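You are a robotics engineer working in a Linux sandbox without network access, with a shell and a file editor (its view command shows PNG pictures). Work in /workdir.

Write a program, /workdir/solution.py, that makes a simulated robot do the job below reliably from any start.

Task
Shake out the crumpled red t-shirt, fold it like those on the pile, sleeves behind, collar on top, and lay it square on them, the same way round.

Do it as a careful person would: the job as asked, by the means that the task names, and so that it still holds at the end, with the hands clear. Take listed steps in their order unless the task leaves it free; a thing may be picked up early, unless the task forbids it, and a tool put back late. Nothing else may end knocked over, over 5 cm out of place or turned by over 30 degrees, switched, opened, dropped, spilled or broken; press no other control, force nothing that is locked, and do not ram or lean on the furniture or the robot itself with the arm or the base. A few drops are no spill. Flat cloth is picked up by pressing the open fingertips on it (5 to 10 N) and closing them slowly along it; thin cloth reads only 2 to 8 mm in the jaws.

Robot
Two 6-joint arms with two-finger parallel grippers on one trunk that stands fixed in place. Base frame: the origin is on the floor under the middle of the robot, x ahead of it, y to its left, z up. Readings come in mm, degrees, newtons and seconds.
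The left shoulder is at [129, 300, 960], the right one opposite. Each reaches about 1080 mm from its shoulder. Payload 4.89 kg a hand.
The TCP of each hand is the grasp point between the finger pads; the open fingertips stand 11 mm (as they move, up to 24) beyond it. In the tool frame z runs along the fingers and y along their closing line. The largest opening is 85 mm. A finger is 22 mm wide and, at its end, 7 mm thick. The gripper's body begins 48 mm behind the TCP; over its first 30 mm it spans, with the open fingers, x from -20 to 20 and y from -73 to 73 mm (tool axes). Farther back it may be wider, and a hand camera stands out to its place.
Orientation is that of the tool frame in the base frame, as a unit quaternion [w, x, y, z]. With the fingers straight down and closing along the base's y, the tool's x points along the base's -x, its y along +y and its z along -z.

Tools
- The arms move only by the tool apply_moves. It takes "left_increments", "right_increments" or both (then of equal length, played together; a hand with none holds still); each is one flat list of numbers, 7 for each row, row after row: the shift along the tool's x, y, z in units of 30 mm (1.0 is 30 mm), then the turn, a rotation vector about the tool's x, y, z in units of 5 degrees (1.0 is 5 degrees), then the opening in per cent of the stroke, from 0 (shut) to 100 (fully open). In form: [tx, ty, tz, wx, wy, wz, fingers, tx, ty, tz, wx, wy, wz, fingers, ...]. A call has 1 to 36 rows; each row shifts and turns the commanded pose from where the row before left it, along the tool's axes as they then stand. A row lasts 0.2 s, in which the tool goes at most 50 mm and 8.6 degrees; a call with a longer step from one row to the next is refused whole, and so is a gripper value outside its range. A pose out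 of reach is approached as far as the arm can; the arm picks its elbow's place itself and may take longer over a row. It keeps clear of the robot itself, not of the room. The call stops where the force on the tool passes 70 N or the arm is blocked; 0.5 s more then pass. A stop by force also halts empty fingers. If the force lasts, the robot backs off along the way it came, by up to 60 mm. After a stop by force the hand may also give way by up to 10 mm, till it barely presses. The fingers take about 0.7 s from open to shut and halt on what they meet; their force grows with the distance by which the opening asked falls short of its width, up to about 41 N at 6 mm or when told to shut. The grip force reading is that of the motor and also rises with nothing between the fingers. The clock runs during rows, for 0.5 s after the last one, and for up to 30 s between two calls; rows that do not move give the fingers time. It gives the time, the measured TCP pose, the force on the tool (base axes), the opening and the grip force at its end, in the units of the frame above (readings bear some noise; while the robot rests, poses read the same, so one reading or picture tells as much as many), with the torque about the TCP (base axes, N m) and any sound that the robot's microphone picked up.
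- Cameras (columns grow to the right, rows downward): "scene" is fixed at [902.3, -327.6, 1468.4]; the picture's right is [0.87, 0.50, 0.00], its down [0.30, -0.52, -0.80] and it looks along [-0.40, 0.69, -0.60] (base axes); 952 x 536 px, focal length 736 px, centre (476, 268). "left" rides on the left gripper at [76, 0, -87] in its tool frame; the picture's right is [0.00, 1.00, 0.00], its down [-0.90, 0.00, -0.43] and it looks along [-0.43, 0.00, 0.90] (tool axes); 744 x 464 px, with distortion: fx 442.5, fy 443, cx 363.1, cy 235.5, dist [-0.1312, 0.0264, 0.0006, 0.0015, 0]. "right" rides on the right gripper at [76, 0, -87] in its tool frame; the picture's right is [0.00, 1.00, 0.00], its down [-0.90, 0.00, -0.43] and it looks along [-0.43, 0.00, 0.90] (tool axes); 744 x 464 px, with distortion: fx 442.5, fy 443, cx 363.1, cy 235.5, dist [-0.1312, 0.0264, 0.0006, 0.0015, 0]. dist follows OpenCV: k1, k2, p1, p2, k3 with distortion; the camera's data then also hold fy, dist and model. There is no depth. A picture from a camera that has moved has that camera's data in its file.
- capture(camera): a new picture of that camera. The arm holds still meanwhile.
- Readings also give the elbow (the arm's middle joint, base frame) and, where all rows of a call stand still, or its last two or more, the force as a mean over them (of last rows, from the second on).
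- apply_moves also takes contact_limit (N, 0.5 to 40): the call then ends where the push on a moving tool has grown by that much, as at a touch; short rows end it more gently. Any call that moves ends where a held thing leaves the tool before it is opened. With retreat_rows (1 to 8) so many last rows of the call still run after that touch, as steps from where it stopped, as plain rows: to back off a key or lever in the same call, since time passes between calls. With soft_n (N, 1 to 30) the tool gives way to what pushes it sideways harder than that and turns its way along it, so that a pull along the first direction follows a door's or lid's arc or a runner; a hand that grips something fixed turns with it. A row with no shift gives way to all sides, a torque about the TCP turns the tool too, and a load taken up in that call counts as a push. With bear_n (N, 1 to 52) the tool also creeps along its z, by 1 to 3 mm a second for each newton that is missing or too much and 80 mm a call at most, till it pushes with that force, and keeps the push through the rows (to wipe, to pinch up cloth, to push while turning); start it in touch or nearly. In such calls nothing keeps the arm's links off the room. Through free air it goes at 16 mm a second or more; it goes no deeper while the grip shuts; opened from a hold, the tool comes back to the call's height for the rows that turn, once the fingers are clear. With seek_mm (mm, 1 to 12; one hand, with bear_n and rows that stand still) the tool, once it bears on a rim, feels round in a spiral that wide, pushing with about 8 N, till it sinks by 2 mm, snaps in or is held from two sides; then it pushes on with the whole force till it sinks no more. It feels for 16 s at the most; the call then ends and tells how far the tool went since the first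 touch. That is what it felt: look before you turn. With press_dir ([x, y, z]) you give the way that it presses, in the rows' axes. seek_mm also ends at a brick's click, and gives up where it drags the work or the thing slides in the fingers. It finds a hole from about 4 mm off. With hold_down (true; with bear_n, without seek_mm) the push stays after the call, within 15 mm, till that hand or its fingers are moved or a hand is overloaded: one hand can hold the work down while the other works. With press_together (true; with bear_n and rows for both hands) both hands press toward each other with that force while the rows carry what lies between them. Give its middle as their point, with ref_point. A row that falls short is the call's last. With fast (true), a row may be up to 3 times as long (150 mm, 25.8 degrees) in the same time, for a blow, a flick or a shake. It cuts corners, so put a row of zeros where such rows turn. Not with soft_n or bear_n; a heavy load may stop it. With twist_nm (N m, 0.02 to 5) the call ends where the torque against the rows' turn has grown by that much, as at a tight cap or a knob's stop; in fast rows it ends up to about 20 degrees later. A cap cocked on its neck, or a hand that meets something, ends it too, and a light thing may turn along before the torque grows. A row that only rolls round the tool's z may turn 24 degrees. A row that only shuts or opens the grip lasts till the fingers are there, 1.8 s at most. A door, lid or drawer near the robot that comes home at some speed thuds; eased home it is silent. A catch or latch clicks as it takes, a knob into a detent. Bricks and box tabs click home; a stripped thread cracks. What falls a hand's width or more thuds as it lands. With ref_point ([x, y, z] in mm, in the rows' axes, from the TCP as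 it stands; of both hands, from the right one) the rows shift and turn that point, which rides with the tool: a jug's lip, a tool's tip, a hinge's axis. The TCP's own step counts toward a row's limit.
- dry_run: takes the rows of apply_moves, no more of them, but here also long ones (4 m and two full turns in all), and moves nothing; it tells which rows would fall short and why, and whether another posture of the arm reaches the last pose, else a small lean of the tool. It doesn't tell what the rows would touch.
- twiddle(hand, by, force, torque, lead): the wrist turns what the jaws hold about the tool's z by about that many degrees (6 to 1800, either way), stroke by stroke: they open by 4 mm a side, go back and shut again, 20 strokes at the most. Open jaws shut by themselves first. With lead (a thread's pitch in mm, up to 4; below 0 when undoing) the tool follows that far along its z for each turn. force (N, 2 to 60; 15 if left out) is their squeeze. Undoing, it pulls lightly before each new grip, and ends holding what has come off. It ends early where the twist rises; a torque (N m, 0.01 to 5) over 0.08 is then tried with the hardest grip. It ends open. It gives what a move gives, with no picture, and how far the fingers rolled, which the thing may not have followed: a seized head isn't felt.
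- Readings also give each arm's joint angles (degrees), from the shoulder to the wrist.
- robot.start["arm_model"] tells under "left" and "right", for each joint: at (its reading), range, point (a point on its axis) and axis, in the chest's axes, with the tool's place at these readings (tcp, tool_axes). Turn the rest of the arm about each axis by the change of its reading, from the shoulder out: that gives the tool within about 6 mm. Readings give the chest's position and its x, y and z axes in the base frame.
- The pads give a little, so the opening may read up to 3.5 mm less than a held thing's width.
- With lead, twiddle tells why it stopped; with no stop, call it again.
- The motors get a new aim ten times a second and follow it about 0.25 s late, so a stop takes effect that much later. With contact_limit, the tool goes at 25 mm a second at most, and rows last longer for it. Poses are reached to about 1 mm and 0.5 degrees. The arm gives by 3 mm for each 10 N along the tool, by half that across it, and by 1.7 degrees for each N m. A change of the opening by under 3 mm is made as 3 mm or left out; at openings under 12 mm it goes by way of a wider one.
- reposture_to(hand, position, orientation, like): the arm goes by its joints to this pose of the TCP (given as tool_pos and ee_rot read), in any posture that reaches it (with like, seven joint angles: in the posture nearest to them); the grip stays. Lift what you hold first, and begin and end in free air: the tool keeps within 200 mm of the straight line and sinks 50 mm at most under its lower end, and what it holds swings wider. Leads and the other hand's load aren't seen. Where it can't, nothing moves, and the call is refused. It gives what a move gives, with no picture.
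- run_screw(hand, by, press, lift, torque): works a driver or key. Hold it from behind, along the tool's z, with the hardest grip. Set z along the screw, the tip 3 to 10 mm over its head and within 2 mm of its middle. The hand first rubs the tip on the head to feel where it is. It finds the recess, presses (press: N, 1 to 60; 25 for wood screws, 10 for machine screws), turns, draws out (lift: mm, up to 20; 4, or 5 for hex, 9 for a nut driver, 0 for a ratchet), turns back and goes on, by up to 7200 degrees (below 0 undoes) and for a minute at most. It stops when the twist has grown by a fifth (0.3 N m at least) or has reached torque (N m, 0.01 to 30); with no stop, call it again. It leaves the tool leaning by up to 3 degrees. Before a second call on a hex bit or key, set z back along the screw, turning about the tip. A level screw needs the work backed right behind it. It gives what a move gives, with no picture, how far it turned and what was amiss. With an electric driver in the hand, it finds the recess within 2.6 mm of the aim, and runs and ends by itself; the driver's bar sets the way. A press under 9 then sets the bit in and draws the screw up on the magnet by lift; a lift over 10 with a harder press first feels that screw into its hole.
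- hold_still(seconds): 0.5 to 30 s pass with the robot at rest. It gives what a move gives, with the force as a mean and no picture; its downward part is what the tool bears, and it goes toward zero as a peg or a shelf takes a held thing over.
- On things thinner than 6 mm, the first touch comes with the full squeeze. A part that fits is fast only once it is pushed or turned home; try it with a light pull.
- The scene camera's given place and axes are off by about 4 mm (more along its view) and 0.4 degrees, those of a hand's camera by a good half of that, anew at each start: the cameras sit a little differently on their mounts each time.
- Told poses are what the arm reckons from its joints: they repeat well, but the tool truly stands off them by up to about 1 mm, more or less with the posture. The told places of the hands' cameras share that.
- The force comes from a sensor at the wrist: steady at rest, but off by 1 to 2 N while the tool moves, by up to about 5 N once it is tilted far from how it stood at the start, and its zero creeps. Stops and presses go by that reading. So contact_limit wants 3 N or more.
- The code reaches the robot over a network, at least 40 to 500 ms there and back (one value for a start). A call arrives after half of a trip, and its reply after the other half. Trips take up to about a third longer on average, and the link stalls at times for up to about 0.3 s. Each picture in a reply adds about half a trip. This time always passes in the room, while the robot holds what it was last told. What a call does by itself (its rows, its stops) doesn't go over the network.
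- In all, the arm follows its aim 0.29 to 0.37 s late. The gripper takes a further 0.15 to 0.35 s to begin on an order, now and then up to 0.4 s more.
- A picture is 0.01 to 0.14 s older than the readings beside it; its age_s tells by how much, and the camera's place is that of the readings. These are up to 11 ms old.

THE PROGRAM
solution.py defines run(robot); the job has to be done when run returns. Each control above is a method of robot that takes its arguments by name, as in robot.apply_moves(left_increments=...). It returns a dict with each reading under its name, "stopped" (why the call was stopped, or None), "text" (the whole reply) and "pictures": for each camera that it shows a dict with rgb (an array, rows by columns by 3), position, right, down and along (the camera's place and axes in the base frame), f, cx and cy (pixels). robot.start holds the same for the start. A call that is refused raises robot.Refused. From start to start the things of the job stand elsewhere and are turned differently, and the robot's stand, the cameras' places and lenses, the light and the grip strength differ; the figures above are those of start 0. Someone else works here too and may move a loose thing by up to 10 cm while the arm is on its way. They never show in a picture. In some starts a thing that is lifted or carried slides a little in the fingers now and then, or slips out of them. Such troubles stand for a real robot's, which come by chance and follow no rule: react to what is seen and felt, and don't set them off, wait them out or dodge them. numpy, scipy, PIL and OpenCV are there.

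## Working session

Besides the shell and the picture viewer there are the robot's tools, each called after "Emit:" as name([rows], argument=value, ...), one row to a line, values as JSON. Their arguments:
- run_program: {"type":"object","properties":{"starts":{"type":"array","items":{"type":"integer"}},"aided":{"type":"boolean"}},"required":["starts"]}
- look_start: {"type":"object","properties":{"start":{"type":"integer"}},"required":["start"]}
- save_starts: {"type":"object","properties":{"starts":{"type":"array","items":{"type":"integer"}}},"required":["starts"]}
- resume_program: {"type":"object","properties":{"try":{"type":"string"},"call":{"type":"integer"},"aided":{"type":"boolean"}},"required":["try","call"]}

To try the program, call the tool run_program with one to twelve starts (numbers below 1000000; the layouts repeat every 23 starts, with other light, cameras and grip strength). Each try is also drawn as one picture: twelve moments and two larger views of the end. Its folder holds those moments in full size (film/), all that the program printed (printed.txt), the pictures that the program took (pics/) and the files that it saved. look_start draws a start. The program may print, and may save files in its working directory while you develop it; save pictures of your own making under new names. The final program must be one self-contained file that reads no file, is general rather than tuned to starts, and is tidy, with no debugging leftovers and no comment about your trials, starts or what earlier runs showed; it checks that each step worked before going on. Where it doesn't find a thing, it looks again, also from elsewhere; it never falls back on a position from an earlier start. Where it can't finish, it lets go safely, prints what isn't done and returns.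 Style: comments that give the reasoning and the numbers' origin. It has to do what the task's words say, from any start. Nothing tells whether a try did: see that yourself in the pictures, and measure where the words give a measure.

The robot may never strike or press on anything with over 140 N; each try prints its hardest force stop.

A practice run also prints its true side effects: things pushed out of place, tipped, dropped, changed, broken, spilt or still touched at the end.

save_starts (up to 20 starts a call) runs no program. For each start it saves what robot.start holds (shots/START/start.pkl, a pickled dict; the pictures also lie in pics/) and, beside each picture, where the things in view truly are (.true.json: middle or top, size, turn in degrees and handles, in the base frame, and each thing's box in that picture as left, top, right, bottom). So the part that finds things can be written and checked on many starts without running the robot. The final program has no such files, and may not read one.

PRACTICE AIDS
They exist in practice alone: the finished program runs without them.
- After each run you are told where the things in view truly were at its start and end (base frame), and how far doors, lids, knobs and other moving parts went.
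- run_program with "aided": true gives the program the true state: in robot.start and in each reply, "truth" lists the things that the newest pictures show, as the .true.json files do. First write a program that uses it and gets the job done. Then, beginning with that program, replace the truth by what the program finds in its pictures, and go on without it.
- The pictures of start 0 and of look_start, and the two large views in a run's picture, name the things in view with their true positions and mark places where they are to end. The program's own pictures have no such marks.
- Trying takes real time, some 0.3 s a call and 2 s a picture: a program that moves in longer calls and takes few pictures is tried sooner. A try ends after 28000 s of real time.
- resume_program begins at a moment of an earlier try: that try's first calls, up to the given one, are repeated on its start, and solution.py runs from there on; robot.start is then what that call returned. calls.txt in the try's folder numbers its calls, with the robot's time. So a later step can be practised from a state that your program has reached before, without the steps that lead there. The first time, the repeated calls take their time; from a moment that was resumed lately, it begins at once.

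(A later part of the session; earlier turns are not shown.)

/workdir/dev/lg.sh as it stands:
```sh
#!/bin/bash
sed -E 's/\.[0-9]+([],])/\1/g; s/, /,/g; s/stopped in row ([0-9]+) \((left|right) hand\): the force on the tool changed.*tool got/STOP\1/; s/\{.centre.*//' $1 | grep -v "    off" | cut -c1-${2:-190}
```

View /workdir/out/a.png

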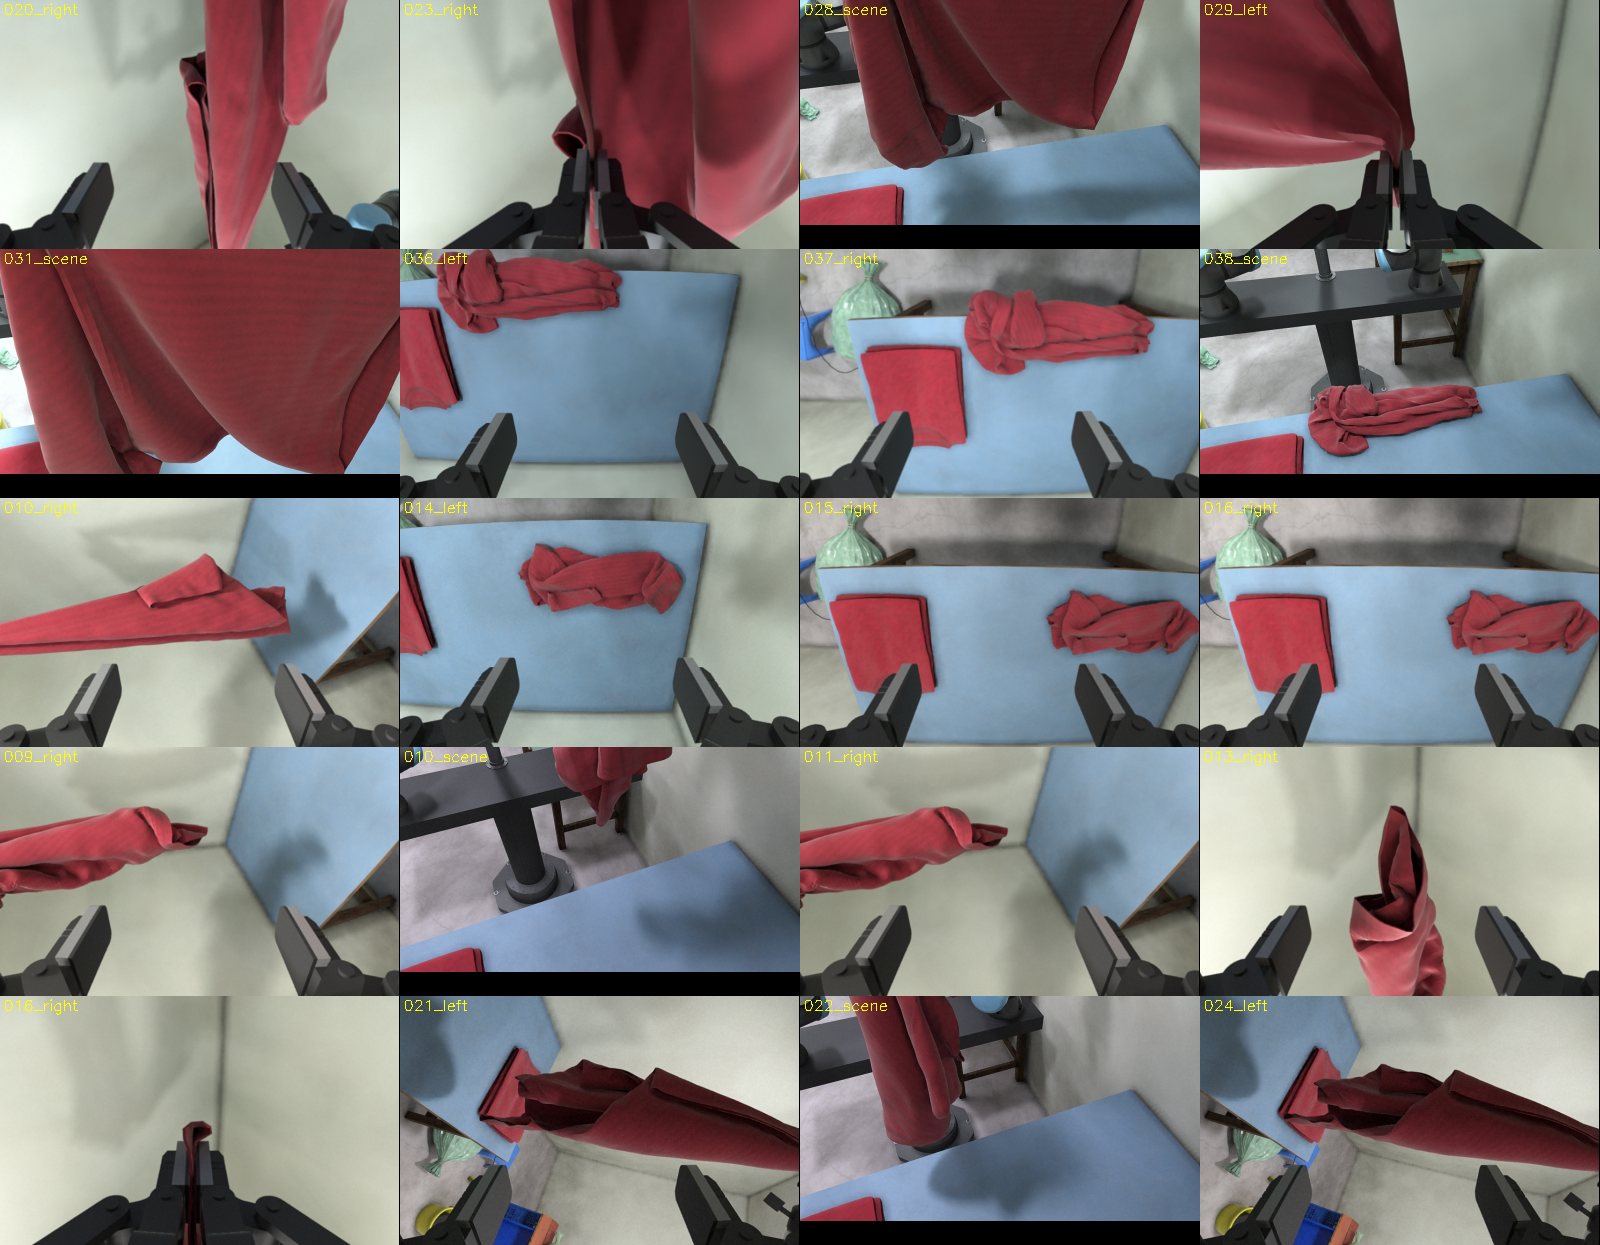

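View /workdir/out/a.png

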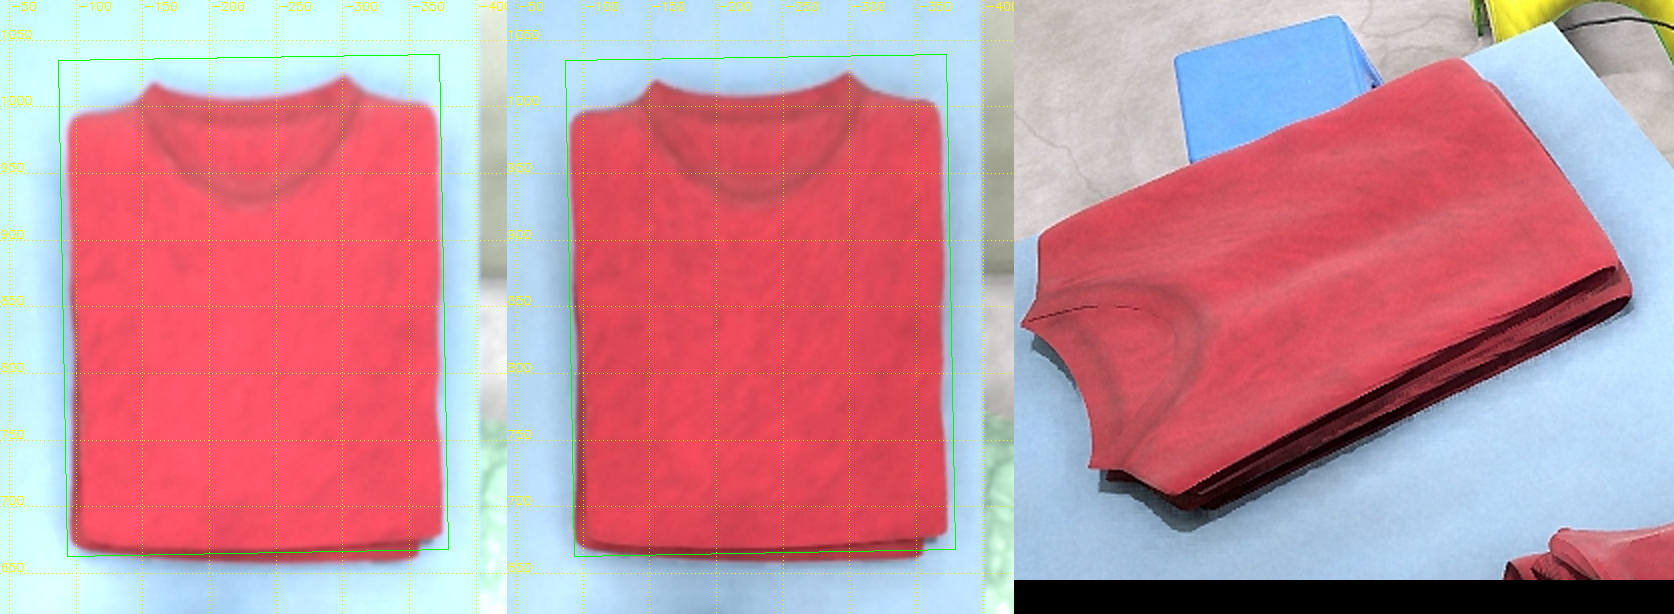

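```bash
cd /workdir; ls; ls dev runs; cat dev/base.py
```

```text
dev
out
pics
runs
shots
solution.py
start0
dev:
base.py
e1.py
e2.py
geo.py
kin.py
kinfake.py
lg.sh
m0.py
m1.py
m2.py
m3.py
mont.py
t1.py
t2.py

runs:
002_start1
004_start0
005_start0
006_start0
007_start1
007_start12
007_start20
007_start3
007_start5
007_start7
007_start8
007_start9
008_start0
008_start1
008_start20
008_start3
008_start7
008_start8
import time
import numpy as np
import cv2
from scipy.spatial.transform import Rotation

HANDS = ("left", "right")
DOWN = np.diag([-1.0, 1.0, -1.0])
T0 = time.time()
LOG = open("log.txt", "w")
def print(*a, **k):
    LOG.write(" ".join(str(v) for v in a) + "\n"); LOG.flush()

def rot(axis, deg):
    return Rotation.from_euler(axis, deg, degrees=True).as_matrix()

def frame(az, tilt, roll):
    return rot("z", az) @ rot("y", -tilt) @ DOWN @ rot("z", roll)

def pose_of(R, hint):
    """(az, tilt, roll) near hint"""
    z = R[:, 2]
    tilt = np.degrees(np.arccos(np.clip(-z[2], -1, 1)))
    if tilt < 3:
        az = np.degrees(np.arctan2(-R[1, 0], -R[0, 0])) + hint[2]
        az = hint[0] + (az - hint[0] + 180) % 360 - 180
        return np.array([az, 0, hint[2]])
    az = np.degrees(np.arctan2(z[1], z[0]))
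    M = frame(az, tilt, 0).T @ R
    roll = np.degrees(np.arctan2(M[1, 0], M[0, 0]))
    return np.array([hint[0] + (az - hint[0] + 180) % 360 - 180, tilt, hint[2] + (roll - hint[2] + 180) % 360 - 180])

def tip_reach(opening):
    return 24.4 - 13.4 * (np.abs(np.asarray(opening, float) * 0.85 - 12) / 73) ** 2.2

def tip_drop(ang, opening):
    R = frame(*ang)
    return -R[2, 2] * tip_reach(opening) + 11 * abs(R[2, 0]) + (opening * 0.425 + 7) * abs(R[2, 1])

class Bot:
    def __init__(self, robot, hints=None, grips=None):
        self.robot = robot
        self.r = robot.start
        self.pose = {}
        self.grip = {}
        self.cmd = {}
        for h in HANDS:
            R = self.measured(h)[1]
            self.pose[h] = np.r_[self.r[h + "_tool_pos"], pose_of(R, (hints or {}).get(h, (0, 0, 0)))]
            w = self.r[h + "_width"]
            self.grip[h] = 0.0 if w < 15 else min(100.0, w / 0.85)
            self.cmd[h] = self.measured(h)
        self.truth = self.r.get("truth")
        self.n = 0

    def measured(self, h):
        w, x, y, z = self.r[h + "_ee_rot"]
        return np.array(self.r[h + "_tool_pos"], float), Rotation.from_quat([x, y, z, w]).as_matrix()

    def note(self, r, tag=""):
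        self.n += 1
        if "left_tool_pos" in r:
            self.r = r
            extra = [l for l in r["text"].split("\n") if not any(k in l for k in ("_pos", "_rot", "force", "torque", "width", "joint angles", "elbow", "chest", "allow a turn")) and not l.startswith("t:")]
            print(f"[{self.n} t={r['t']} real={time.time()-T0:.0f}] {tag}", *[f"{h[0].upper()} {r[h+'_tool_pos']} w={r[h+'_width']} F={r.get(h+'_mean force', r[h+'_contact_force'])}" for h in HANDS], r["stopped"] or "", *extra, flush=True)
        if r.get("truth"):
            self.truth = r["truth"]
        return r

    def shirt(self):
        return [t for t in self.truth if t["name"] == "red t-shirt"][0]

    def play(self, tracks, tag="", **opts):
        """tracks: hand -> array of rows (x,y,z,az,tilt,roll,opening)"""
        n = max(len(t) for t in tracks.values())
        for a in range(0, n, 36):
            args = {}
            for h, t in tracks.items():
                t = np.vstack([t, np.repeat(t[-1:], n - len(t), 0)])[a:a + 36]
                p, R = self.cmd[h]
                rows = []
                for q in t:
                    R2 = frame(*q[3:6])
                    rows += [*(R.T @ (q[:3] - p) / 30), *(Rotation.from_matrix(R.T @ R2).as_rotvec(degrees=True) / 5), float(np.clip(q[6], 0, 100))]
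                    p, R = q[:3], R2
                args[h + "_increments"] = [round(float(v), 5) for v in rows]
                self.pose[h], self.grip[h], self.cmd[h] = t[-1, :6].copy(), t[-1, 6], (p.copy(), R)
            r = self.note(self.robot.apply_moves(**args, **opts), tag)
            for h in tracks:
                p, R = self.measured(h)
                err = np.linalg.norm(p - self.cmd[h][0])
                if err > 2: print("    off", h, np.round(p - self.cmd[h][0], 1))
                if r["stopped"] or err > 6 or "bear_n" in opts:
                    self.cmd[h] = (p, R)
                    self.pose[h] = np.r_[p, pose_of(R, self.pose[h][3:])]
            if r["stopped"]:
                break
        return r

    def track(self, ways, step=45.0, turn=8.0, rows=None):
        """ways: hand -> list of waypoints (6 or 7 numbers); all hands reach waypoint i together"""
        cur = {h: np.r_[self.pose[h], self.grip[h]] for h in ways}
        out = {h: [] for h in ways}
        for i in range(max(len(w) for w in ways.values())):
            nxt = {}
            n = 1
            for h, w in ways.items():
                q = np.array(w[min(i, len(w) - 1)], float)
                nxt[h] = np.r_[q, cur[h][len(q):]]
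                d = nxt[h] - cur[h]
                Rs = [frame(*(cur[h] + d * s)[3:6]) for s in np.linspace(0, 1, 9)]
                ang = 8 * max(np.degrees(Rotation.from_matrix(a.T @ b).magnitude()) for a, b in zip(Rs, Rs[1:]))
                n = max(n, int(np.ceil(np.linalg.norm(d[:3]) / step)), int(np.ceil(ang / turn)))
            if rows: n = max(n, rows[i] if np.ndim(rows) else rows)
            for h in ways:
                out[h] += [cur[h] + (nxt[h] - cur[h]) * (k + 1) / n for k in range(n)]
            cur = nxt
        return {h: np.array(t) for h, t in out.items()}

    def go(self, left=None, right=None, step=45.0, turn=8.0, rows=None, tag="", **opts):
        ways = {h: (w if np.ndim(w[0]) else [w]) for h, w in (("left", left), ("right", right)) if w is not None}
        if step > 49 or turn > 8.5:
            opts["fast"] = True
        return self.play(self.track(ways, step, turn, rows), tag, **opts)

    def look(self, cam):
        r = self.robot.capture(camera=cam)
        self.note(r)
        if self.truth and any(t["name"] == "red t-shirt" for t in r.get("truth") or []):
            s = self.shirt()
            print(f"   pic {self.n} {cam}: corners {s.get('own_corners')} neck {s.get('neck')} open {s.get('lies_open')}", {k: v for k, v in s.items() if k not in ('own_corners','neck','lies_open','name','corners','box')})
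        return r["pictures"][cam]

    def wait(self, s):
        return self.note(self.robot.hold_still(seconds=s), "wait")

    def pinch(self, h, xy, ang, z=740, op=50, n=7, over=25):
        d = tip_drop(ang, op)
        self.go(**{h: [*xy, z + d + over, *ang, op]}, step=60, turn=12)
        self.go(**{h: [*xy, z + d - 6, *ang, op]}, step=4, contact_limit=4, tag="touch")
        q = self.pose[h].copy()
        R = frame(*q[3:])
        rows = [np.r_[q, op]] * 2 + [np.r_[q, o] for o in np.linspace(op, 0, 9)[1:]] + [np.r_[q, 0]] * 2
        return self.play({h: np.array(rows)}, "pinch", bear_n=n, press_dir=[float(v) for v in R.T @ [0, 0, -1]])
```

```bash
cd /workdir; cat dev/kin.py; cat dev/e2.py; cat dev/kinfake.py; cat dev/geo.py
```

```text
SIDE = {"left": 1.0, "right": -1.0}
UPPER, FORE, OFFSET, LINK, HAND = 425.0, 392.0, 134.0, 100.0, 242.0

def ik(h, p, R):
    """joint angles, slack and link points for the start's branch"""
    s = SIDE[h]
    base = np.array([60.0, 420.0 * s, 960.0])
    z = R[:, 2]
    W = p - HAND * z
    d = W - base
    rho = np.hypot(d[0], d[1])
    psi = np.arctan2(d[1], d[0]) + s * np.arcsin(min(1.0, OFFSET / max(rho, 1)))
    er = np.array([np.cos(psi), np.sin(psi), 0.0]); et = np.array([-np.sin(psi), np.cos(psi), 0.0]); ez = np.array([0, 0, 1.0])
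    t = np.arctan2(z @ er, -z[2])
    a5 = er * np.cos(t) + ez * np.sin(t)
    W1 = W - LINK * a5
    r, hh = (W1 - base) @ er, W1[2] - base[2]
    D = np.hypot(r, hh)
    q3 = np.arccos(np.clip((D * D - UPPER**2 - FORE**2) / (2 * UPPER * FORE), -1, 1))
    q2 = np.arctan2(r, hh) - np.arctan2(FORE * np.sin(q3), UPPER + FORE * np.cos(q3))
    beta = np.arcsin(np.clip(z @ et, -1, 1))
    q6 = s * np.arctan2(R[:, 1] @ a5, -R[:, 0] @ a5) * -1
    elbow = base + UPPER * (er * np.sin(q2) + ez * np.cos(q2))
    q = np.degrees([-s * psi, q2, q3, q2 + q3 + t, np.pi / 2 + s * beta, q6])
    inner = -s * et
    caps = [(base + 138 * inner, elbow + 138 * inner, 62), (elbow + 7 * inner, W1 - 127 * inner, 55),
            (W1 - 165 * inner, W1 + 15 * inner, 50), (W1 - 30 * a5, W + 15 * a5, 48), (W - 30 * z, p - 90 * z, 48),
            (p - 70 * z, p + 5 * z, 28), (p - 87 * z + 76 * R[:, 0], p - 100 * z - 50 * R[:, 0], 22)]
    return q, UPPER + FORE - D, rho, caps
import traceback
def radial(h, p):
    return np.degrees(np.arctan2(p[1] - 420 * SIDE[h], p[0] - 60))

def pinch_ang(h, xy, along=None):
    r = radial(h, xy)
    az = r if along is None else r + (along - r + 90) % 180 - 90
    for azz in (az, az + (r - az) * .3, az + (r - az) * .6, r):
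        for t in range(0, 41, 5):
            if ik(h, np.r_[xy, 765.0], frame(azz, t, 0))[1] > 10 and ik(h, np.r_[xy, 820.0], frame(azz, t, 0))[1] > 6:
                return (azz, t, 0)
    return (r, 38, 0)

def pinch(b, pts, op=50, ztip=743.5, n=5, touch=False, via=900):
    if via:
        b.go(**{h: [[*xy, max(via, 0) , *a, op], [*xy, 762 + tip_drop(a, op), *a, op]] if ik(h, np.r_[xy, via], frame(*a))[1] > 2 else
                [[xy[0] - 40, xy[1] - 30 * SIDE[h] * -1, via, *a, op], [*xy, 762 + tip_drop(a, op), *a, op]] for h, (xy, a) in pts.items()}, step=100, turn=20, tag="hover")
    if touch:
        for h, (xy, a) in pts.items():
            b.go(**{h: [*xy, 738 + tip_drop(a, op), *a, op]}, step=5, contact_limit=4, tag="touch")
            ztip = b.pose[h][2] - tip_drop(a, op) - 2.0
    tr = {}
    for h, (xy, a) in pts.items():
        rows = [] if touch else [[*xy, z + tip_drop(a, op), *a, op] for z in (752, ztip + 2)]
        rows += [[*xy, ztip + tip_drop(a, o) + 0.01 * k, *a, o] for k, o in enumerate(np.linspace(op, 0, n + 1))]
        tr[h] = np.array(rows)
    b.play(tr, "pinch")

def corners(b, cams=("right", "left", "scene")):
    for c in cams:
        b.look(c)
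        if any(t["name"] == "red t-shirt" for t in b.truth):
            break
    return np.array(b.shirt()["own_corners"], float)

VIEW = [420, -70, 1330, 22, 70, -90, 100]
def hang(b, h="left"):
    p = b.pose[h]
    b.go(left=[[p[0] - 20, p[1], 900, p[3], 20, 0], [760, 200, 1250, -18, 60, 0], [690, 180, 1700, -20, 90, 0]],
         right=[VIEW, VIEW, VIEW], step=90, turn=20, tag="hang")

def shake(b, h, amp=70, n=3, axis=(0, 0, -1)):
    hs = [h] if isinstance(h, str) else h
    tr = {}
    for h in hs:
        p = np.r_[b.pose[h], b.grip[h]]
        q = p.copy(); q[:3] += amp * np.array(axis)
        tr[h] = np.array([q, q, p, p] * n)
    b.play(tr, "shake", fast=True)

def air_grasp(b, t, tilt, depth=0):
    az = radial("right", t)
    z = frame(az, tilt, 0)[:, 2]
    b.go(right=[*(t - 170 * z), az, tilt, 0, 100], step=100, turn=22, tag="pre")
    b.look("right")

def stretch(b, c, w, x=720, z=1500, more=80):
    A = (-5, 85, 0); B = (20, 85, 0)
    b.go(left=[x, c + w / 2, z, *A], right=[x, c - w / 2, z, *B], step=70, turn=15, tag="level")
    b.go(left=[x, c + w / 2 + more / 2, z, *A], right=[x, c - w / 2 - more / 2, z, *B], step=5, contact_limit=4, tag="stretch")

def both(b, pts, **k):
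    """pts: rows of (x, z, tilt[, opening]) for both hands at their y"""
    b.go(**{h: [[q[0], b.pose[h][1], q[1], b.pose[h][3], q[2], 0, *q[3:]] for q in pts] for h in HANDS}, **k)

def overhead(b):
    l, r = b.pose["left"], b.pose["right"]
    b.go(left=[[l[0] - 30, l[1], 900, l[3], 20, 0, 100], [650, 380, 1340, 0, 0, 0, 100]], right=[[r[0] - 30, r[1], 900, r[3], 20, 0, 100], [540, 0, 1280, 0, 0, 0, 100]], step=120, turn=20)
    b.look("left"); b.look("right"); b.look("scene")

def lay(b, fling, L=720):
    if fling:
        both(b, [(540, 1520, 80)], step=60)
        b.wait(0.5)
        tr = [(600, 1515, 82), (740, 1500, 85), (875, 1455, 85), (900, 1330, 80), (900, 1190, 72), (860, 1050, 60), (790, 930, 50), (720, 850, 40), (670, 810, 30), (640, 790, 25), (620, 780, 20)]
        both(b, tr, step=149, turn=25, tag="fling")
        b.look("scene")
        both(b, [(620, 779, 20, 60)], rows=3)
    else:
        both(b, [(880, 740 + L + 30, 85)], step=45)
        b.look("scene")
        both(b, [(880, 740 + L - 20, 85), (600, 740 + L - 280, 70), (600, 1000, 45), (700, 850, 30), (660, 785, 20)], step=45, tag="lay")
        both(b, [(660, 784, 20, 60)], rows=3)
    overhead(b)

def run(robot):
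    try:
        run2(robot)
    except Exception:
        print(traceback.format_exc())

def run2(robot):
    b = Bot(robot)
    s = b.shirt()
    exp = {758: 0, 773: 1, 760: 2, 799: 3, 789: 4, 743: 5}[int(s["centre"][0])]
    print("exp", exp)
    oc = np.array(s["own_corners"], float); c = np.array(s["centre"])
    bis = np.degrees(np.arctan2(*(c - oc[0])[1::-1])) + 51
    A = oc[0, :2] + 22 * np.array([np.cos(np.radians(bis)), np.sin(np.radians(bis))])
    var = [dict(), dict(touch=True, n=3), dict(op=40, ztip=742.5, n=2), dict(op=60, n=6), dict(op=50, ztip=742, n=4), dict()][exp]
    if exp == 5:
        top = c[:2] + [0, 0]
        b.go(left=[[*top, 930, -20, 0, 0, 100], [*top, 800, -20, 0, 0, 100], [*top, 801, -20, 0, 0, 0]], step=60, rows=[5, 3, 4])
    else:
        pinch(b, {"left": (A, pinch_ang("left", A, bis))}, **var)
    if b.r["left_width"] < 1:
        b.go(left=[*A, 790, *b.pose["left"][3:], 50], rows=3)
        b.pinch("left", A, tuple(b.pose["left"][3:]))
    hang(b)
    b.look("right")
    if exp in (0, 2, 5):
        shake(b, "left", 110, 2)
        b.look("right")
    b.wait(0.5); b.look("right"); b.look("scene")
    if exp in (1, 3):
        for az in (25, -55):
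            b.go(left=[660, 180, 1685, az, 90, 0], turn=15)
            b.wait(0.5); b.look("right")
    oc = corners(b)
    if exp == 4:
        b.go(left=[[760, 20, 1640, -25, 85, 0], [760, 560, 1050, 0, 50, 0], [760, 660, 800, 20, 25, 0], [760, 661, 800, 20, 25, 0, 60]], rows=[4, 15, 6, 3])
        b.go(left=[[700, 560, 950, 0, 10, 0, 100], [650, 380, 1340, 0, 0, 0, 100]], right=[[540, 0, 1280, 0, 0, 0, 100]] * 2, step=120, turn=22)
        b.look("left"); b.look("right")
        oc = corners(b)
        pts = {}
        hem = sorted([oc[0], oc[1]], key=lambda p: -p[1])
        cen = np.array(b.shirt()["centre"])
        p = hem[1][:2]; p = p + 18 * (cen[:2] - p) / np.linalg.norm(cen[:2] - p)
        q = hem[0][:2]; q = q + 18 * (cen[:2] - q) / np.linalg.norm(cen[:2] - q)
        pinch(b, {"left": (q, pinch_ang("left", q)), "right": (p, pinch_ang("right", p))})
        stretch(b, 200, 420, more=140)
        lay(b, False)
        return
    k = 1 if exp in (1, 2, 3) else int(np.argmin(oc[:, 2]))
    t = oc[k] + [0, 0, 15 if k == 1 and exp != 5 else 30]
    tilt = 90 if t[2] > 900 else 65
    air_grasp(b, t, tilt)
    oc = np.array(b.shirt()["own_corners"], float)
    t = oc[k] + [0, 0, 15 if k == 1 and exp != 5 else 30]
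    az = b.pose["right"][3]; z = frame(az, tilt, 0)[:, 2]
    b.go(right=[[*(t - 5 * z), az, tilt, 0, 100], [*(t - 5.1 * z), az, tilt, 0, 100], [*(t - 12 * z), az, tilt, 0, 0]], rows=[5, 1, 4], tag="air")
    b.look("right")
    d = np.linalg.norm(b.pose["left"][:3] - b.pose["right"][:3])
    print("d", d)
    if exp == 5:
        b.go(left=[690, 181, 1700, -20, 90, 0, 100], rows=3)
        b.go(left=[450, 340, 1330, -40, 70, 90, 100], right=[670, -20, 1700, 30, 90, 0], step=90, turn=20)
        b.wait(1); b.look("left"); b.look("scene"); b.wait(.5); b.look("left")
        return
    stretch(b, 200 if d < 700 else 130, d - 50, more=140, x=720 if d < 700 else 700)
    if exp in (1, 2):
        shake(b, HANDS, 100, 2)
    b.look("scene"); b.look("left")
    lay(b, exp in (2, 3), 720 if d < 700 else 580)
import pickle, json, sys, copy, os
src=open('solution.py').read()
os.chdir('out')
exec(src)
import builtins
class Fake:
    class Refused(Exception): pass
    def __init__(s,i):
        s.start=pickle.load(open(f'../shots/{i}/start.pkl','rb'))
        s.truth=json.load(open(f'../shots/{i}/pics/000_left.true.json'))['things']
        s.start['truth']=s.truth; s.r=dict(s.start); s.t=0; s.n=0
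    def apply_moves(s,fast=False,**k):
        s.n+=1; n=0
        for h in HANDS:
            if h+'_increments' not in k: continue
            w,x,y,z=s.r[h+'_ee_rot']; R=Rotation.from_quat([x,y,z,w]).as_matrix(); p=np.array(s.r[h+'_tool_pos'])
            rows=np.reshape(k[h+'_increments'],(-1,7)); n=len(rows); bad=None
            for j,r in enumerate(rows):
                assert np.linalg.norm(r[:3])*30<=(150 if fast else 50) and np.linalg.norm(r[3:6])*5<=(25.8 if fast else 8.6),(r,fast)
                p=p+R@r[:3]*30; R=R@Rotation.from_rotvec(r[3:6]*5,degrees=True).as_matrix()
                q,sl,rho,caps=ik(h,p,R)
                if sl<0 or rho<170 or abs(q[5])>175 or abs(q[4]-90)>72 or q[2]>160: bad=(s.n,h,j,np.round(p),np.round(q),round(sl),round(rho))
            if bad: builtins.print('  BAD',*bad)
            x,y,z,w=Rotation.from_matrix(R).as_quat(); s.r[h+'_ee_rot']=[w,x,y,z]; s.r[h+'_tool_pos']=list(p); s.r[h+'_width']=max(4,r[6]*.85)
        s.t+=n*.2+.8; s.r['t']=s.t
        return dict(s.r)
    def capture(s,camera):
        s.t+=.45
        th=[t for t in s.truth if t['name']=='red t-shirt'][0]
        L=np.array(s.r['left_tool_pos'])
        if L[2]>1600: th['own_corners']=[list(L),list(L+[30,30,-470]),list(L+[0,0,-620]),list(L+[0,0,-900])]
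        elif s.t>10: th['own_corners']=[[760,650,745],[780,150,745],[0,0,0],[0,0,0]]
        return dict(stopped=None,text='',truth=s.truth,pictures={camera:None})
    def hold_still(s,seconds): s.t+=seconds+.8; return dict(s.r)
for i in sys.argv[1:]:
    f=Fake(int(i)); run2(f); builtins.print(i,round(f.t))
import numpy as np, cv2, json, pickle
def load(path):
    p=json.load(open(path.replace('.png','.json')))
    for k in ('position','right','down','along','dist'):
        if k in p: p[k]=np.array(p[k],float)
    p['rgb']=cv2.imread(path)[:,:,::-1].copy()
    return p
def project(p,P):
    P=np.asarray(P,float)
    d=P-p['position']
    z=d@p['along']; zz=np.where(z>1e-3,z,1e-3)
    x=d@p['right']/zz; y=d@p['down']/zz
    ok=(z>1)
    if 'dist' in p:
        k1,k2,p1,p2,k3=p['dist']; r2=x*x+y*y
        ok&=r2<1.6
        s=1+k1*r2+k2*r2*r2+k3*r2**3
        x,y=x*s+2*p1*x*y+p2*(r2+2*x*x), y*s+p1*(r2+2*y*y)+2*p2*x*y
    u=p['cx']+p['f']*x; v=p['cy']+p.get('fy',p['f'])*y
    return np.stack([np.where(ok,u,-1e4),np.where(ok,v,-1e4)],-1)
def rays(p,uv):
    uv=np.asarray(uv,float); sh=uv.shape[:-1]
    K=np.array([[p['f'],0,p['cx']],[0,p.get('fy',p['f']),p['cy']],[0,0,1.]])
    n=cv2.undistortPointsIter(uv.reshape(-1,1,2),K,p.get('dist',np.zeros(5)),None,None,(3,30,1e-6)).reshape(*sh,2)
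    d=n[...,:1]*p['right']+n[...,1:]*p['down']+p['along']
    return d/np.linalg.norm(d,axis=-1,keepdims=True)
def onplane(p,uv,z):
    d=rays(p,uv); t=(z-p['position'][2])/d[...,2]
    return p['position']+d*t[...,None]
def ortho(p,z,x0=1400,x1=450,y0=950,y1=-550,res=1.5):
    xs=np.arange(x0,x1,-res); ys=np.arange(y0,y1,-res)
    X,Y=np.meshgrid(xs,ys,indexing='ij')
    uv=project(p,np.stack([X,Y,np.full_like(X,z)],-1)).astype(np.float32)
    return cv2.remap(p['rgb'],uv[...,0],uv[...,1],cv2.INTER_LINEAR)
def grid(im,x0=1400,y0=950,res=1.5,step=100):
    im=np.ascontiguousarray(im)
    for x in range(0,2000,step):
        r=int((x0-x)/res)
        if 0<=r<im.shape[0]:
            im[r,::4]=(255,255,0); cv2.putText(im,str(x),(0,r-2),0,0.4,(255,255,0),1)
    for y in range(-1000,1500,step):
        c=int((y0-y)/res)
        if 0<=c<im.shape[1]:
            im[::4,c]=(255,255,0); cv2.putText(im,str(y),(c+1,10),0,0.4,(255,255,0),1)
    return im
def save(n,im): cv2.imwrite(n,np.ascontiguousarray(im[:,:,::-1]))
```

```bash
cd /workdir; ls runs/008_start1 runs/008_start1/pics runs/008_start1/film; bash dev/lg.sh runs/008_start1/log.txt | head -80; cat shots/0/pics/000_left.true.json
```

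```text
runs/008_start1:
calls.txt
film
film.png
log.txt
pics
printed.txt
solution.py

runs/008_start1/film:
00_0s.png
01_7s.png
02_13s.png
03_13s.png
04_18s.png
05_25s.png
06_31s.png
07_31s.png
08_33s.png
09_39s.png
10_43s.png
11_43s.png

runs/008_start1/pics:
000_left.json
000_left.png
000_right.json
000_right.png
000_scene.json
000_scene.png
006_right.json
006_right.png
009_right.json
009_right.png
010_scene.json
010_scene.png
013_right.json
013_right.png
017_right.json
017_right.png
018_right.json
018_right.png
020_right.json
020_right.png
023_right.json
023_right.png
028_scene.json
028_scene.png
029_left.json
029_left.png
031_scene.json
031_scene.png
036_left.json
036_left.png
037_right.json
037_right.png
038_scene.json
038_scene.png
exp 1
[1 t=2.4 real=19] hover L [831,132,784] w=42.8 F=[0,0,0] R [471,-46,1106] w=85.2 F=[-0,0,0] 
[2 t=4.0 real=59] touch L [831,133,770] w=42.8 F=[0,-0,1] R [471,-46,1106] w=85.2 F=[0,-0,0] STOP5
[3 t=7.2 real=140] pinch L [830,132,771] w=4.0 F=[0,-0,1] R [471,-46,1106] w=85.2 F=[0,-0,-0] 
[4 t=11.5 real=267] hang L [687,183,1699] w=4.0 F=[0,0,-2] R [420,-70,1329] w=85.2 F=[-0,0,-1] 
   pic 5 right: corners [[716,174,1720],[772,180,1280],[724,284,930],[660,128,1150]] neck [785,212,1007] open 0.06 
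[6 t=12.9 real=279] wait L [687,183,1698] w=4.0 F=[0,-0,-2] R [420,-70,1329] w=85.2 F=[-0,0,-1] 
   pic 7 right: corners [[717,174,1719],[752,123,1284],[772,196,927],[618,166,1155]] neck [750,130,1001] open 0.07 
   pic 8 scene: corners [[717,174,1720],[757,126,1283],[781,217,928],[624,171,1154]] neck [759,129,1002] open 0.07 
[9 t=14.8 real=348]  L [657,184,1683] w=3.6 F=[-0,0,-1] R [420,-70,1329] w=85.2 F=[0,1,-1] 
[10 t=16.0 real=367] wait L [657,183,1683] w=3.6 F=[0,0,-1] R [420,-70,1329] w=85.2 F=[-0,0,-1] 
   pic 11 right: corners [[687,199,1704],[751,195,1268],[715,244,911],[702,110,1137]] neck [746,198,986] open 0.06 
[12 t=18.3 real=435]  L [657,183,1684] w=3.2 F=[1,0,-2] R [420,-69,1329] w=85.2 F=[0,1,-1] 
[13 t=19.4 real=468] wait L [657,183,1684] w=3.2 F=[1,-0,-2] R [419,-69,1329] w=85.2 F=[-0,1,-1] 
   pic 14 right: corners [[676,152,1703],[700,97,1267],[736,164,910],[592,129,1137]] neck [706,102,987] open 0.07 
   pic 15 right: corners [[676,152,1703],[701,103,1266],[728,169,910],[601,113,1137]] neck [704,113,987] open 0.06 
[16 t=21.6 real=492] pre L [657,183,1684] w=3.2 F=[1,-0,-1] R [569,-4,1280] w=85.2 F=[-0,1,-0] 
   pic 17 right: corners [[677,152,1703],[685,95,1266],[736,155,910],[583,159,1138]] neck [690,100,986] open 0.07 
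[18 t=24.5 real=588] air L [657,183,1683] w=3.2 F=[0,-0,-1] R [675,88,1280] w=2.4 F=[-0,1,-1] 
   pic 19 right: corners [[676,152,1703],[713,100,1266],[739,189,910],[610,125,1135]] neck [726,105,990] open 0.06 
d 414.7707372036788
[20 t=26.7 real=653] level L [717,385,1498] w=3.2 F=[0,-0,-0] R [720,18,1499] w=2.4 F=[-0,1,-2] 
[21 t=28.7 real=705] stretch L [717,408,1498] w=3.6 F=[0,-3,-0] R [720,-4,1499] w=2.4 F=[-0,4,-3] STOP7
[22 t=31.1 real=756] shake L [717,408,1498] w=3.6 F=[0,-3,-0] R [719,-4,1499] w=2.4 F=[-0,4,-3] 
   pic 23 scene: corners [[758,402,1514],[829,349,1095],[754,63,995],[667,21,1307]] neck [710,-60,1211] open 0.14 
   pic 24 left: corners [[758,402,1514],[828,348,1095],[753,61,995],[667,25,1307]] neck [706,-55,1210] open 0.14 
[25 t=33.1 real=816]  L [881,408,1488] w=3.6 F=[0,-3,-1] R [880,-5,1489] w=2.4 F=[0,4,-3] 
   pic 26 scene: corners [[920,401,1505],[1020,348,1095],[978,58,988],[832,29,1297]] neck [872,-50,1198] open 0.17 
[27 t=38.6 real=995] lay L [659,414,783] w=3.2 F=[1,-3,0] R [659,-1,786] w=2.4 F=[0,3,0] 
[28 t=39.9 real=1028]  L [660,415,784] w=51.6 F=[0,-0,0] R [659,-2,784] w=51.6 F=[0,-0,0] 
[29 t=42.1 real=1063]  L [647,380,1340] w=85.2 F=[0,-0,-0] R [539,1,1281] w=85.2 F=[-0,0,-0] 
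   pic 30 left: corners [[689,410,758],[682,351,744],[751,67,753],[557,102,734]] neck [566,-63,708] open 0.26 
   pic 31 right: corners [[689,410,758],[682,351,744],[751,67,753],[557,102,734]] neck [566,-63,708] open 0.26 
   pic 32 scene: corners [[689,410,758],[682,351,744],[751,67,753],[557,102,734]] neck [566,-63,708] open 0.26 
{"time_s": 0.0, "things": [{"name": "red t-shirt", "centre": [758.0, 295.0, 774.0], "corners": [[803.0, 130.0, 756.0], [885.0, 373.0, 750.0], [756.0, 443.0, 758.0], [660.0, 265.0, 750.0]], "top_z": 843.0, "own_corners": [[867.0, 195.0, 742.0], [879.0, 365.0, 742.0], [770.0, 276.0, 777.0], [700.0, 189.0, 789.0]], "lies_open": 0.15, "neck": [769.0, 349.0, 802.0], "box": [-22, 222, 259, 403]}, {"name": "folded red t-shirt", "centre": [851.0, -233.0, 769.0], "size": [286.0, 372.0, 20.0], "yaw": -89.0, "tilt": 0, "foot_top_z": [760.0, 779.0]}, {"name": "folded red t-shirt", "centre": [857.0, -228.0, 749.0], "size": [286.0, 372.0, 20.0], "yaw": -91.0, "tilt": 0, "foot_top_z": [736.0, 762.0]}]}
```

View /workdir/start0/pics/000_scene.png

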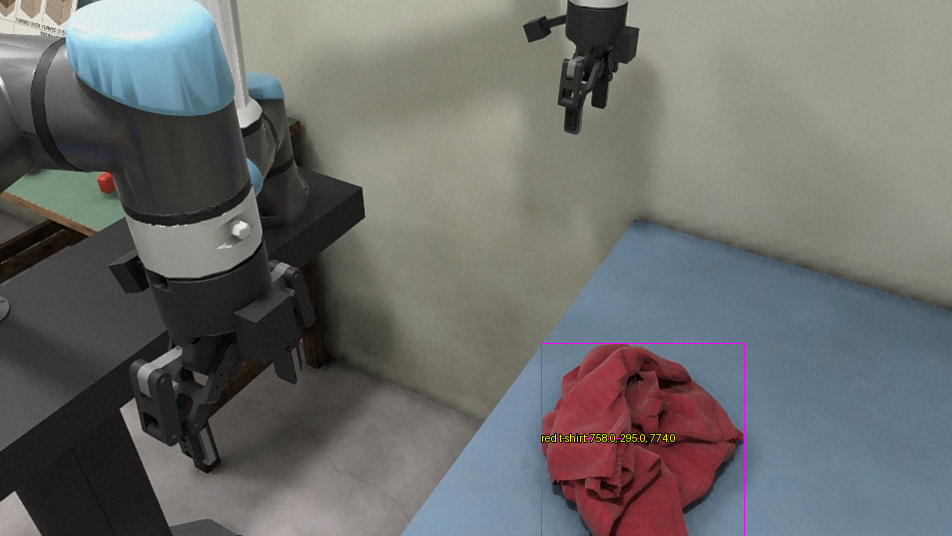

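```bash
cd /workdir; for s in 0 3 7 8 20; do echo == $s; head -1 runs/008_start$s/log.txt; ls runs/008_start$s/pics/*.png | xargs -n1 basename | tr '\n' ' '; echo; bash dev/lg.sh runs/008_start$s/log.txt | tail -4; done; cat dev/mont.py
```

```text
== 0
exp 0
000_left.png 000_right.png 000_scene.png 005_right.png 008_right.png 010_right.png 011_scene.png 012_right.png 014_right.png 017_right.png 021_scene.png 022_left.png 024_scene.png 030_left.png 031_right.png 032_scene.png 
[23 t=50.5 real=1235]  L [651,380,1339] w=85.2 F=[0,0,-0] R [540,-1,1279] w=85.2 F=[-0,-0,-0] 
   pic 24 left: corners [[692,525,770],[836,633,741],[776,616,741],[873,459,741]] neck [800,557,741] open 0.19 
   pic 25 right: corners [[692,525,770],[836,633,741],[776,616,741],[873,459,741]] neck [800,557,741] open 0.19 
   pic 26 scene: corners [[692,525,770],[836,633,741],[776,616,741],[873,459,741]] neck [800,557,741] open 0.19 
== 3
exp 2
000_left.png 000_right.png 000_scene.png 006_right.png 008_right.png 010_right.png 011_scene.png 012_right.png 014_right.png 016_right.png 022_scene.png 023_left.png 028_scene.png 031_left.png 032_right.png 033_scene.png 
[25 t=41.7 real=1023]  L [651,380,1340] w=85.2 F=[-0,0,-0] R [540,-0,1280] w=85.2 F=[0,-0,0] 
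   pic 26 left: corners [[639,429,769],[1019,392,755],[620,528,741],[800,358,745]] neck [716,441,742] open 0.23 
   pic 27 right: corners [[639,429,769],[1019,392,755],[620,528,741],[800,358,745]] neck [716,441,742] open 0.23 
   pic 28 scene: corners [[639,429,769],[1019,392,755],[620,528,741],[800,358,745]] neck [716,441,742] open 0.23 
== 7
exp 3
000_left.png 000_right.png 000_scene.png 005_right.png 008_right.png 009_scene.png 012_right.png 016_right.png 017_right.png 019_right.png 022_right.png 025_scene.png 026_left.png 031_scene.png 035_left.png 036_right.png 037_scene.png 
[28 t=47.7 real=1161]  L [649,380,1339] w=85.1 F=[-0,0,0] R [539,0,1280] w=85.1 F=[-0,0,-0] 
   pic 29 left: corners [[653,399,747],[602,14,756],[949,8,783],[936,457,741]] neck [711,188,742] open 0.44 
   pic 30 right: corners [[653,399,747],[602,14,756],[949,8,783],[936,457,741]] neck [711,188,742] open 0.44 
   pic 31 scene: corners [[653,399,747],[602,14,756],[949,8,783],[936,457,741]] neck [711,188,742] open 0.44 
== 8
exp 4
000_left.png 000_right.png 000_scene.png 005_right.png 008_right.png 009_scene.png 010_right.png 014_left.png 015_right.png 016_right.png 
Refused: row 1 steps farther than a row can; nothing moved

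== 20
exp 5
000_left.png 000_right.png 000_scene.png 004_right.png 007_right.png 009_right.png 010_scene.png 011_right.png 013_right.png 016_right.png 021_left.png 022_scene.png 024_left.png 
   pic 17 left: corners [[688,93,1332],[684,-8,1676],[705,63,1191],[592,10,975]] neck [661,40,1060] open 0.09 
   pic 18 scene: corners [[690,90,1332],[684,-8,1676],[708,59,1191],[593,4,975]] neck [667,33,1059] open 0.09 
[19 t=26.9 real=816] wait L [459,333,1343] w=85.3 F=[2,-2,4] R [670,-19,1699] w=2.9 F=[-0,0,-1] 
   pic 20 left: corners [[684,89,1331],[684,-8,1676],[699,58,1191],[601,-2,974]] neck [649,32,1060] open 0.09 
import sys, cv2, numpy as np, glob, os
# usage: mont.py out cols width files...
out,cols,w=sys.argv[1],int(sys.argv[2]),int(sys.argv[3])
ims=[]
for f in sys.argv[4:]:
    im=cv2.imread(f); h=int(w*464/744)
    s=min(w/im.shape[1],h/im.shape[0])
    im=cv2.resize(im,None,fx=s,fy=s,interpolation=cv2.INTER_AREA if s<1 else cv2.INTER_CUBIC)
    c=np.zeros((h,w,3),np.uint8); c[:im.shape[0],:im.shape[1]]=im[:h,:w]
    cv2.putText(c,os.path.basename(f)[:-4],(3,14),0,0.5,(0,255,255),1)
    ims.append(c)
while len(ims)%cols: ims.append(np.zeros_like(ims[0]))
cv2.imwrite(out,np.vstack([np.hstack(ims[i:i+cols]) for i in range(0,len(ims),cols)]))
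```

```bash
cd /workdir; python3 dev/mont.py out/a.png 3 620 runs/008_start7/pics/{009_scene,025_scene,026_left,035_left,036_right,037_scene}.png runs/008_start1/pics/{036_left,037_right,028_scene}.png
```

```text
(no output)
```

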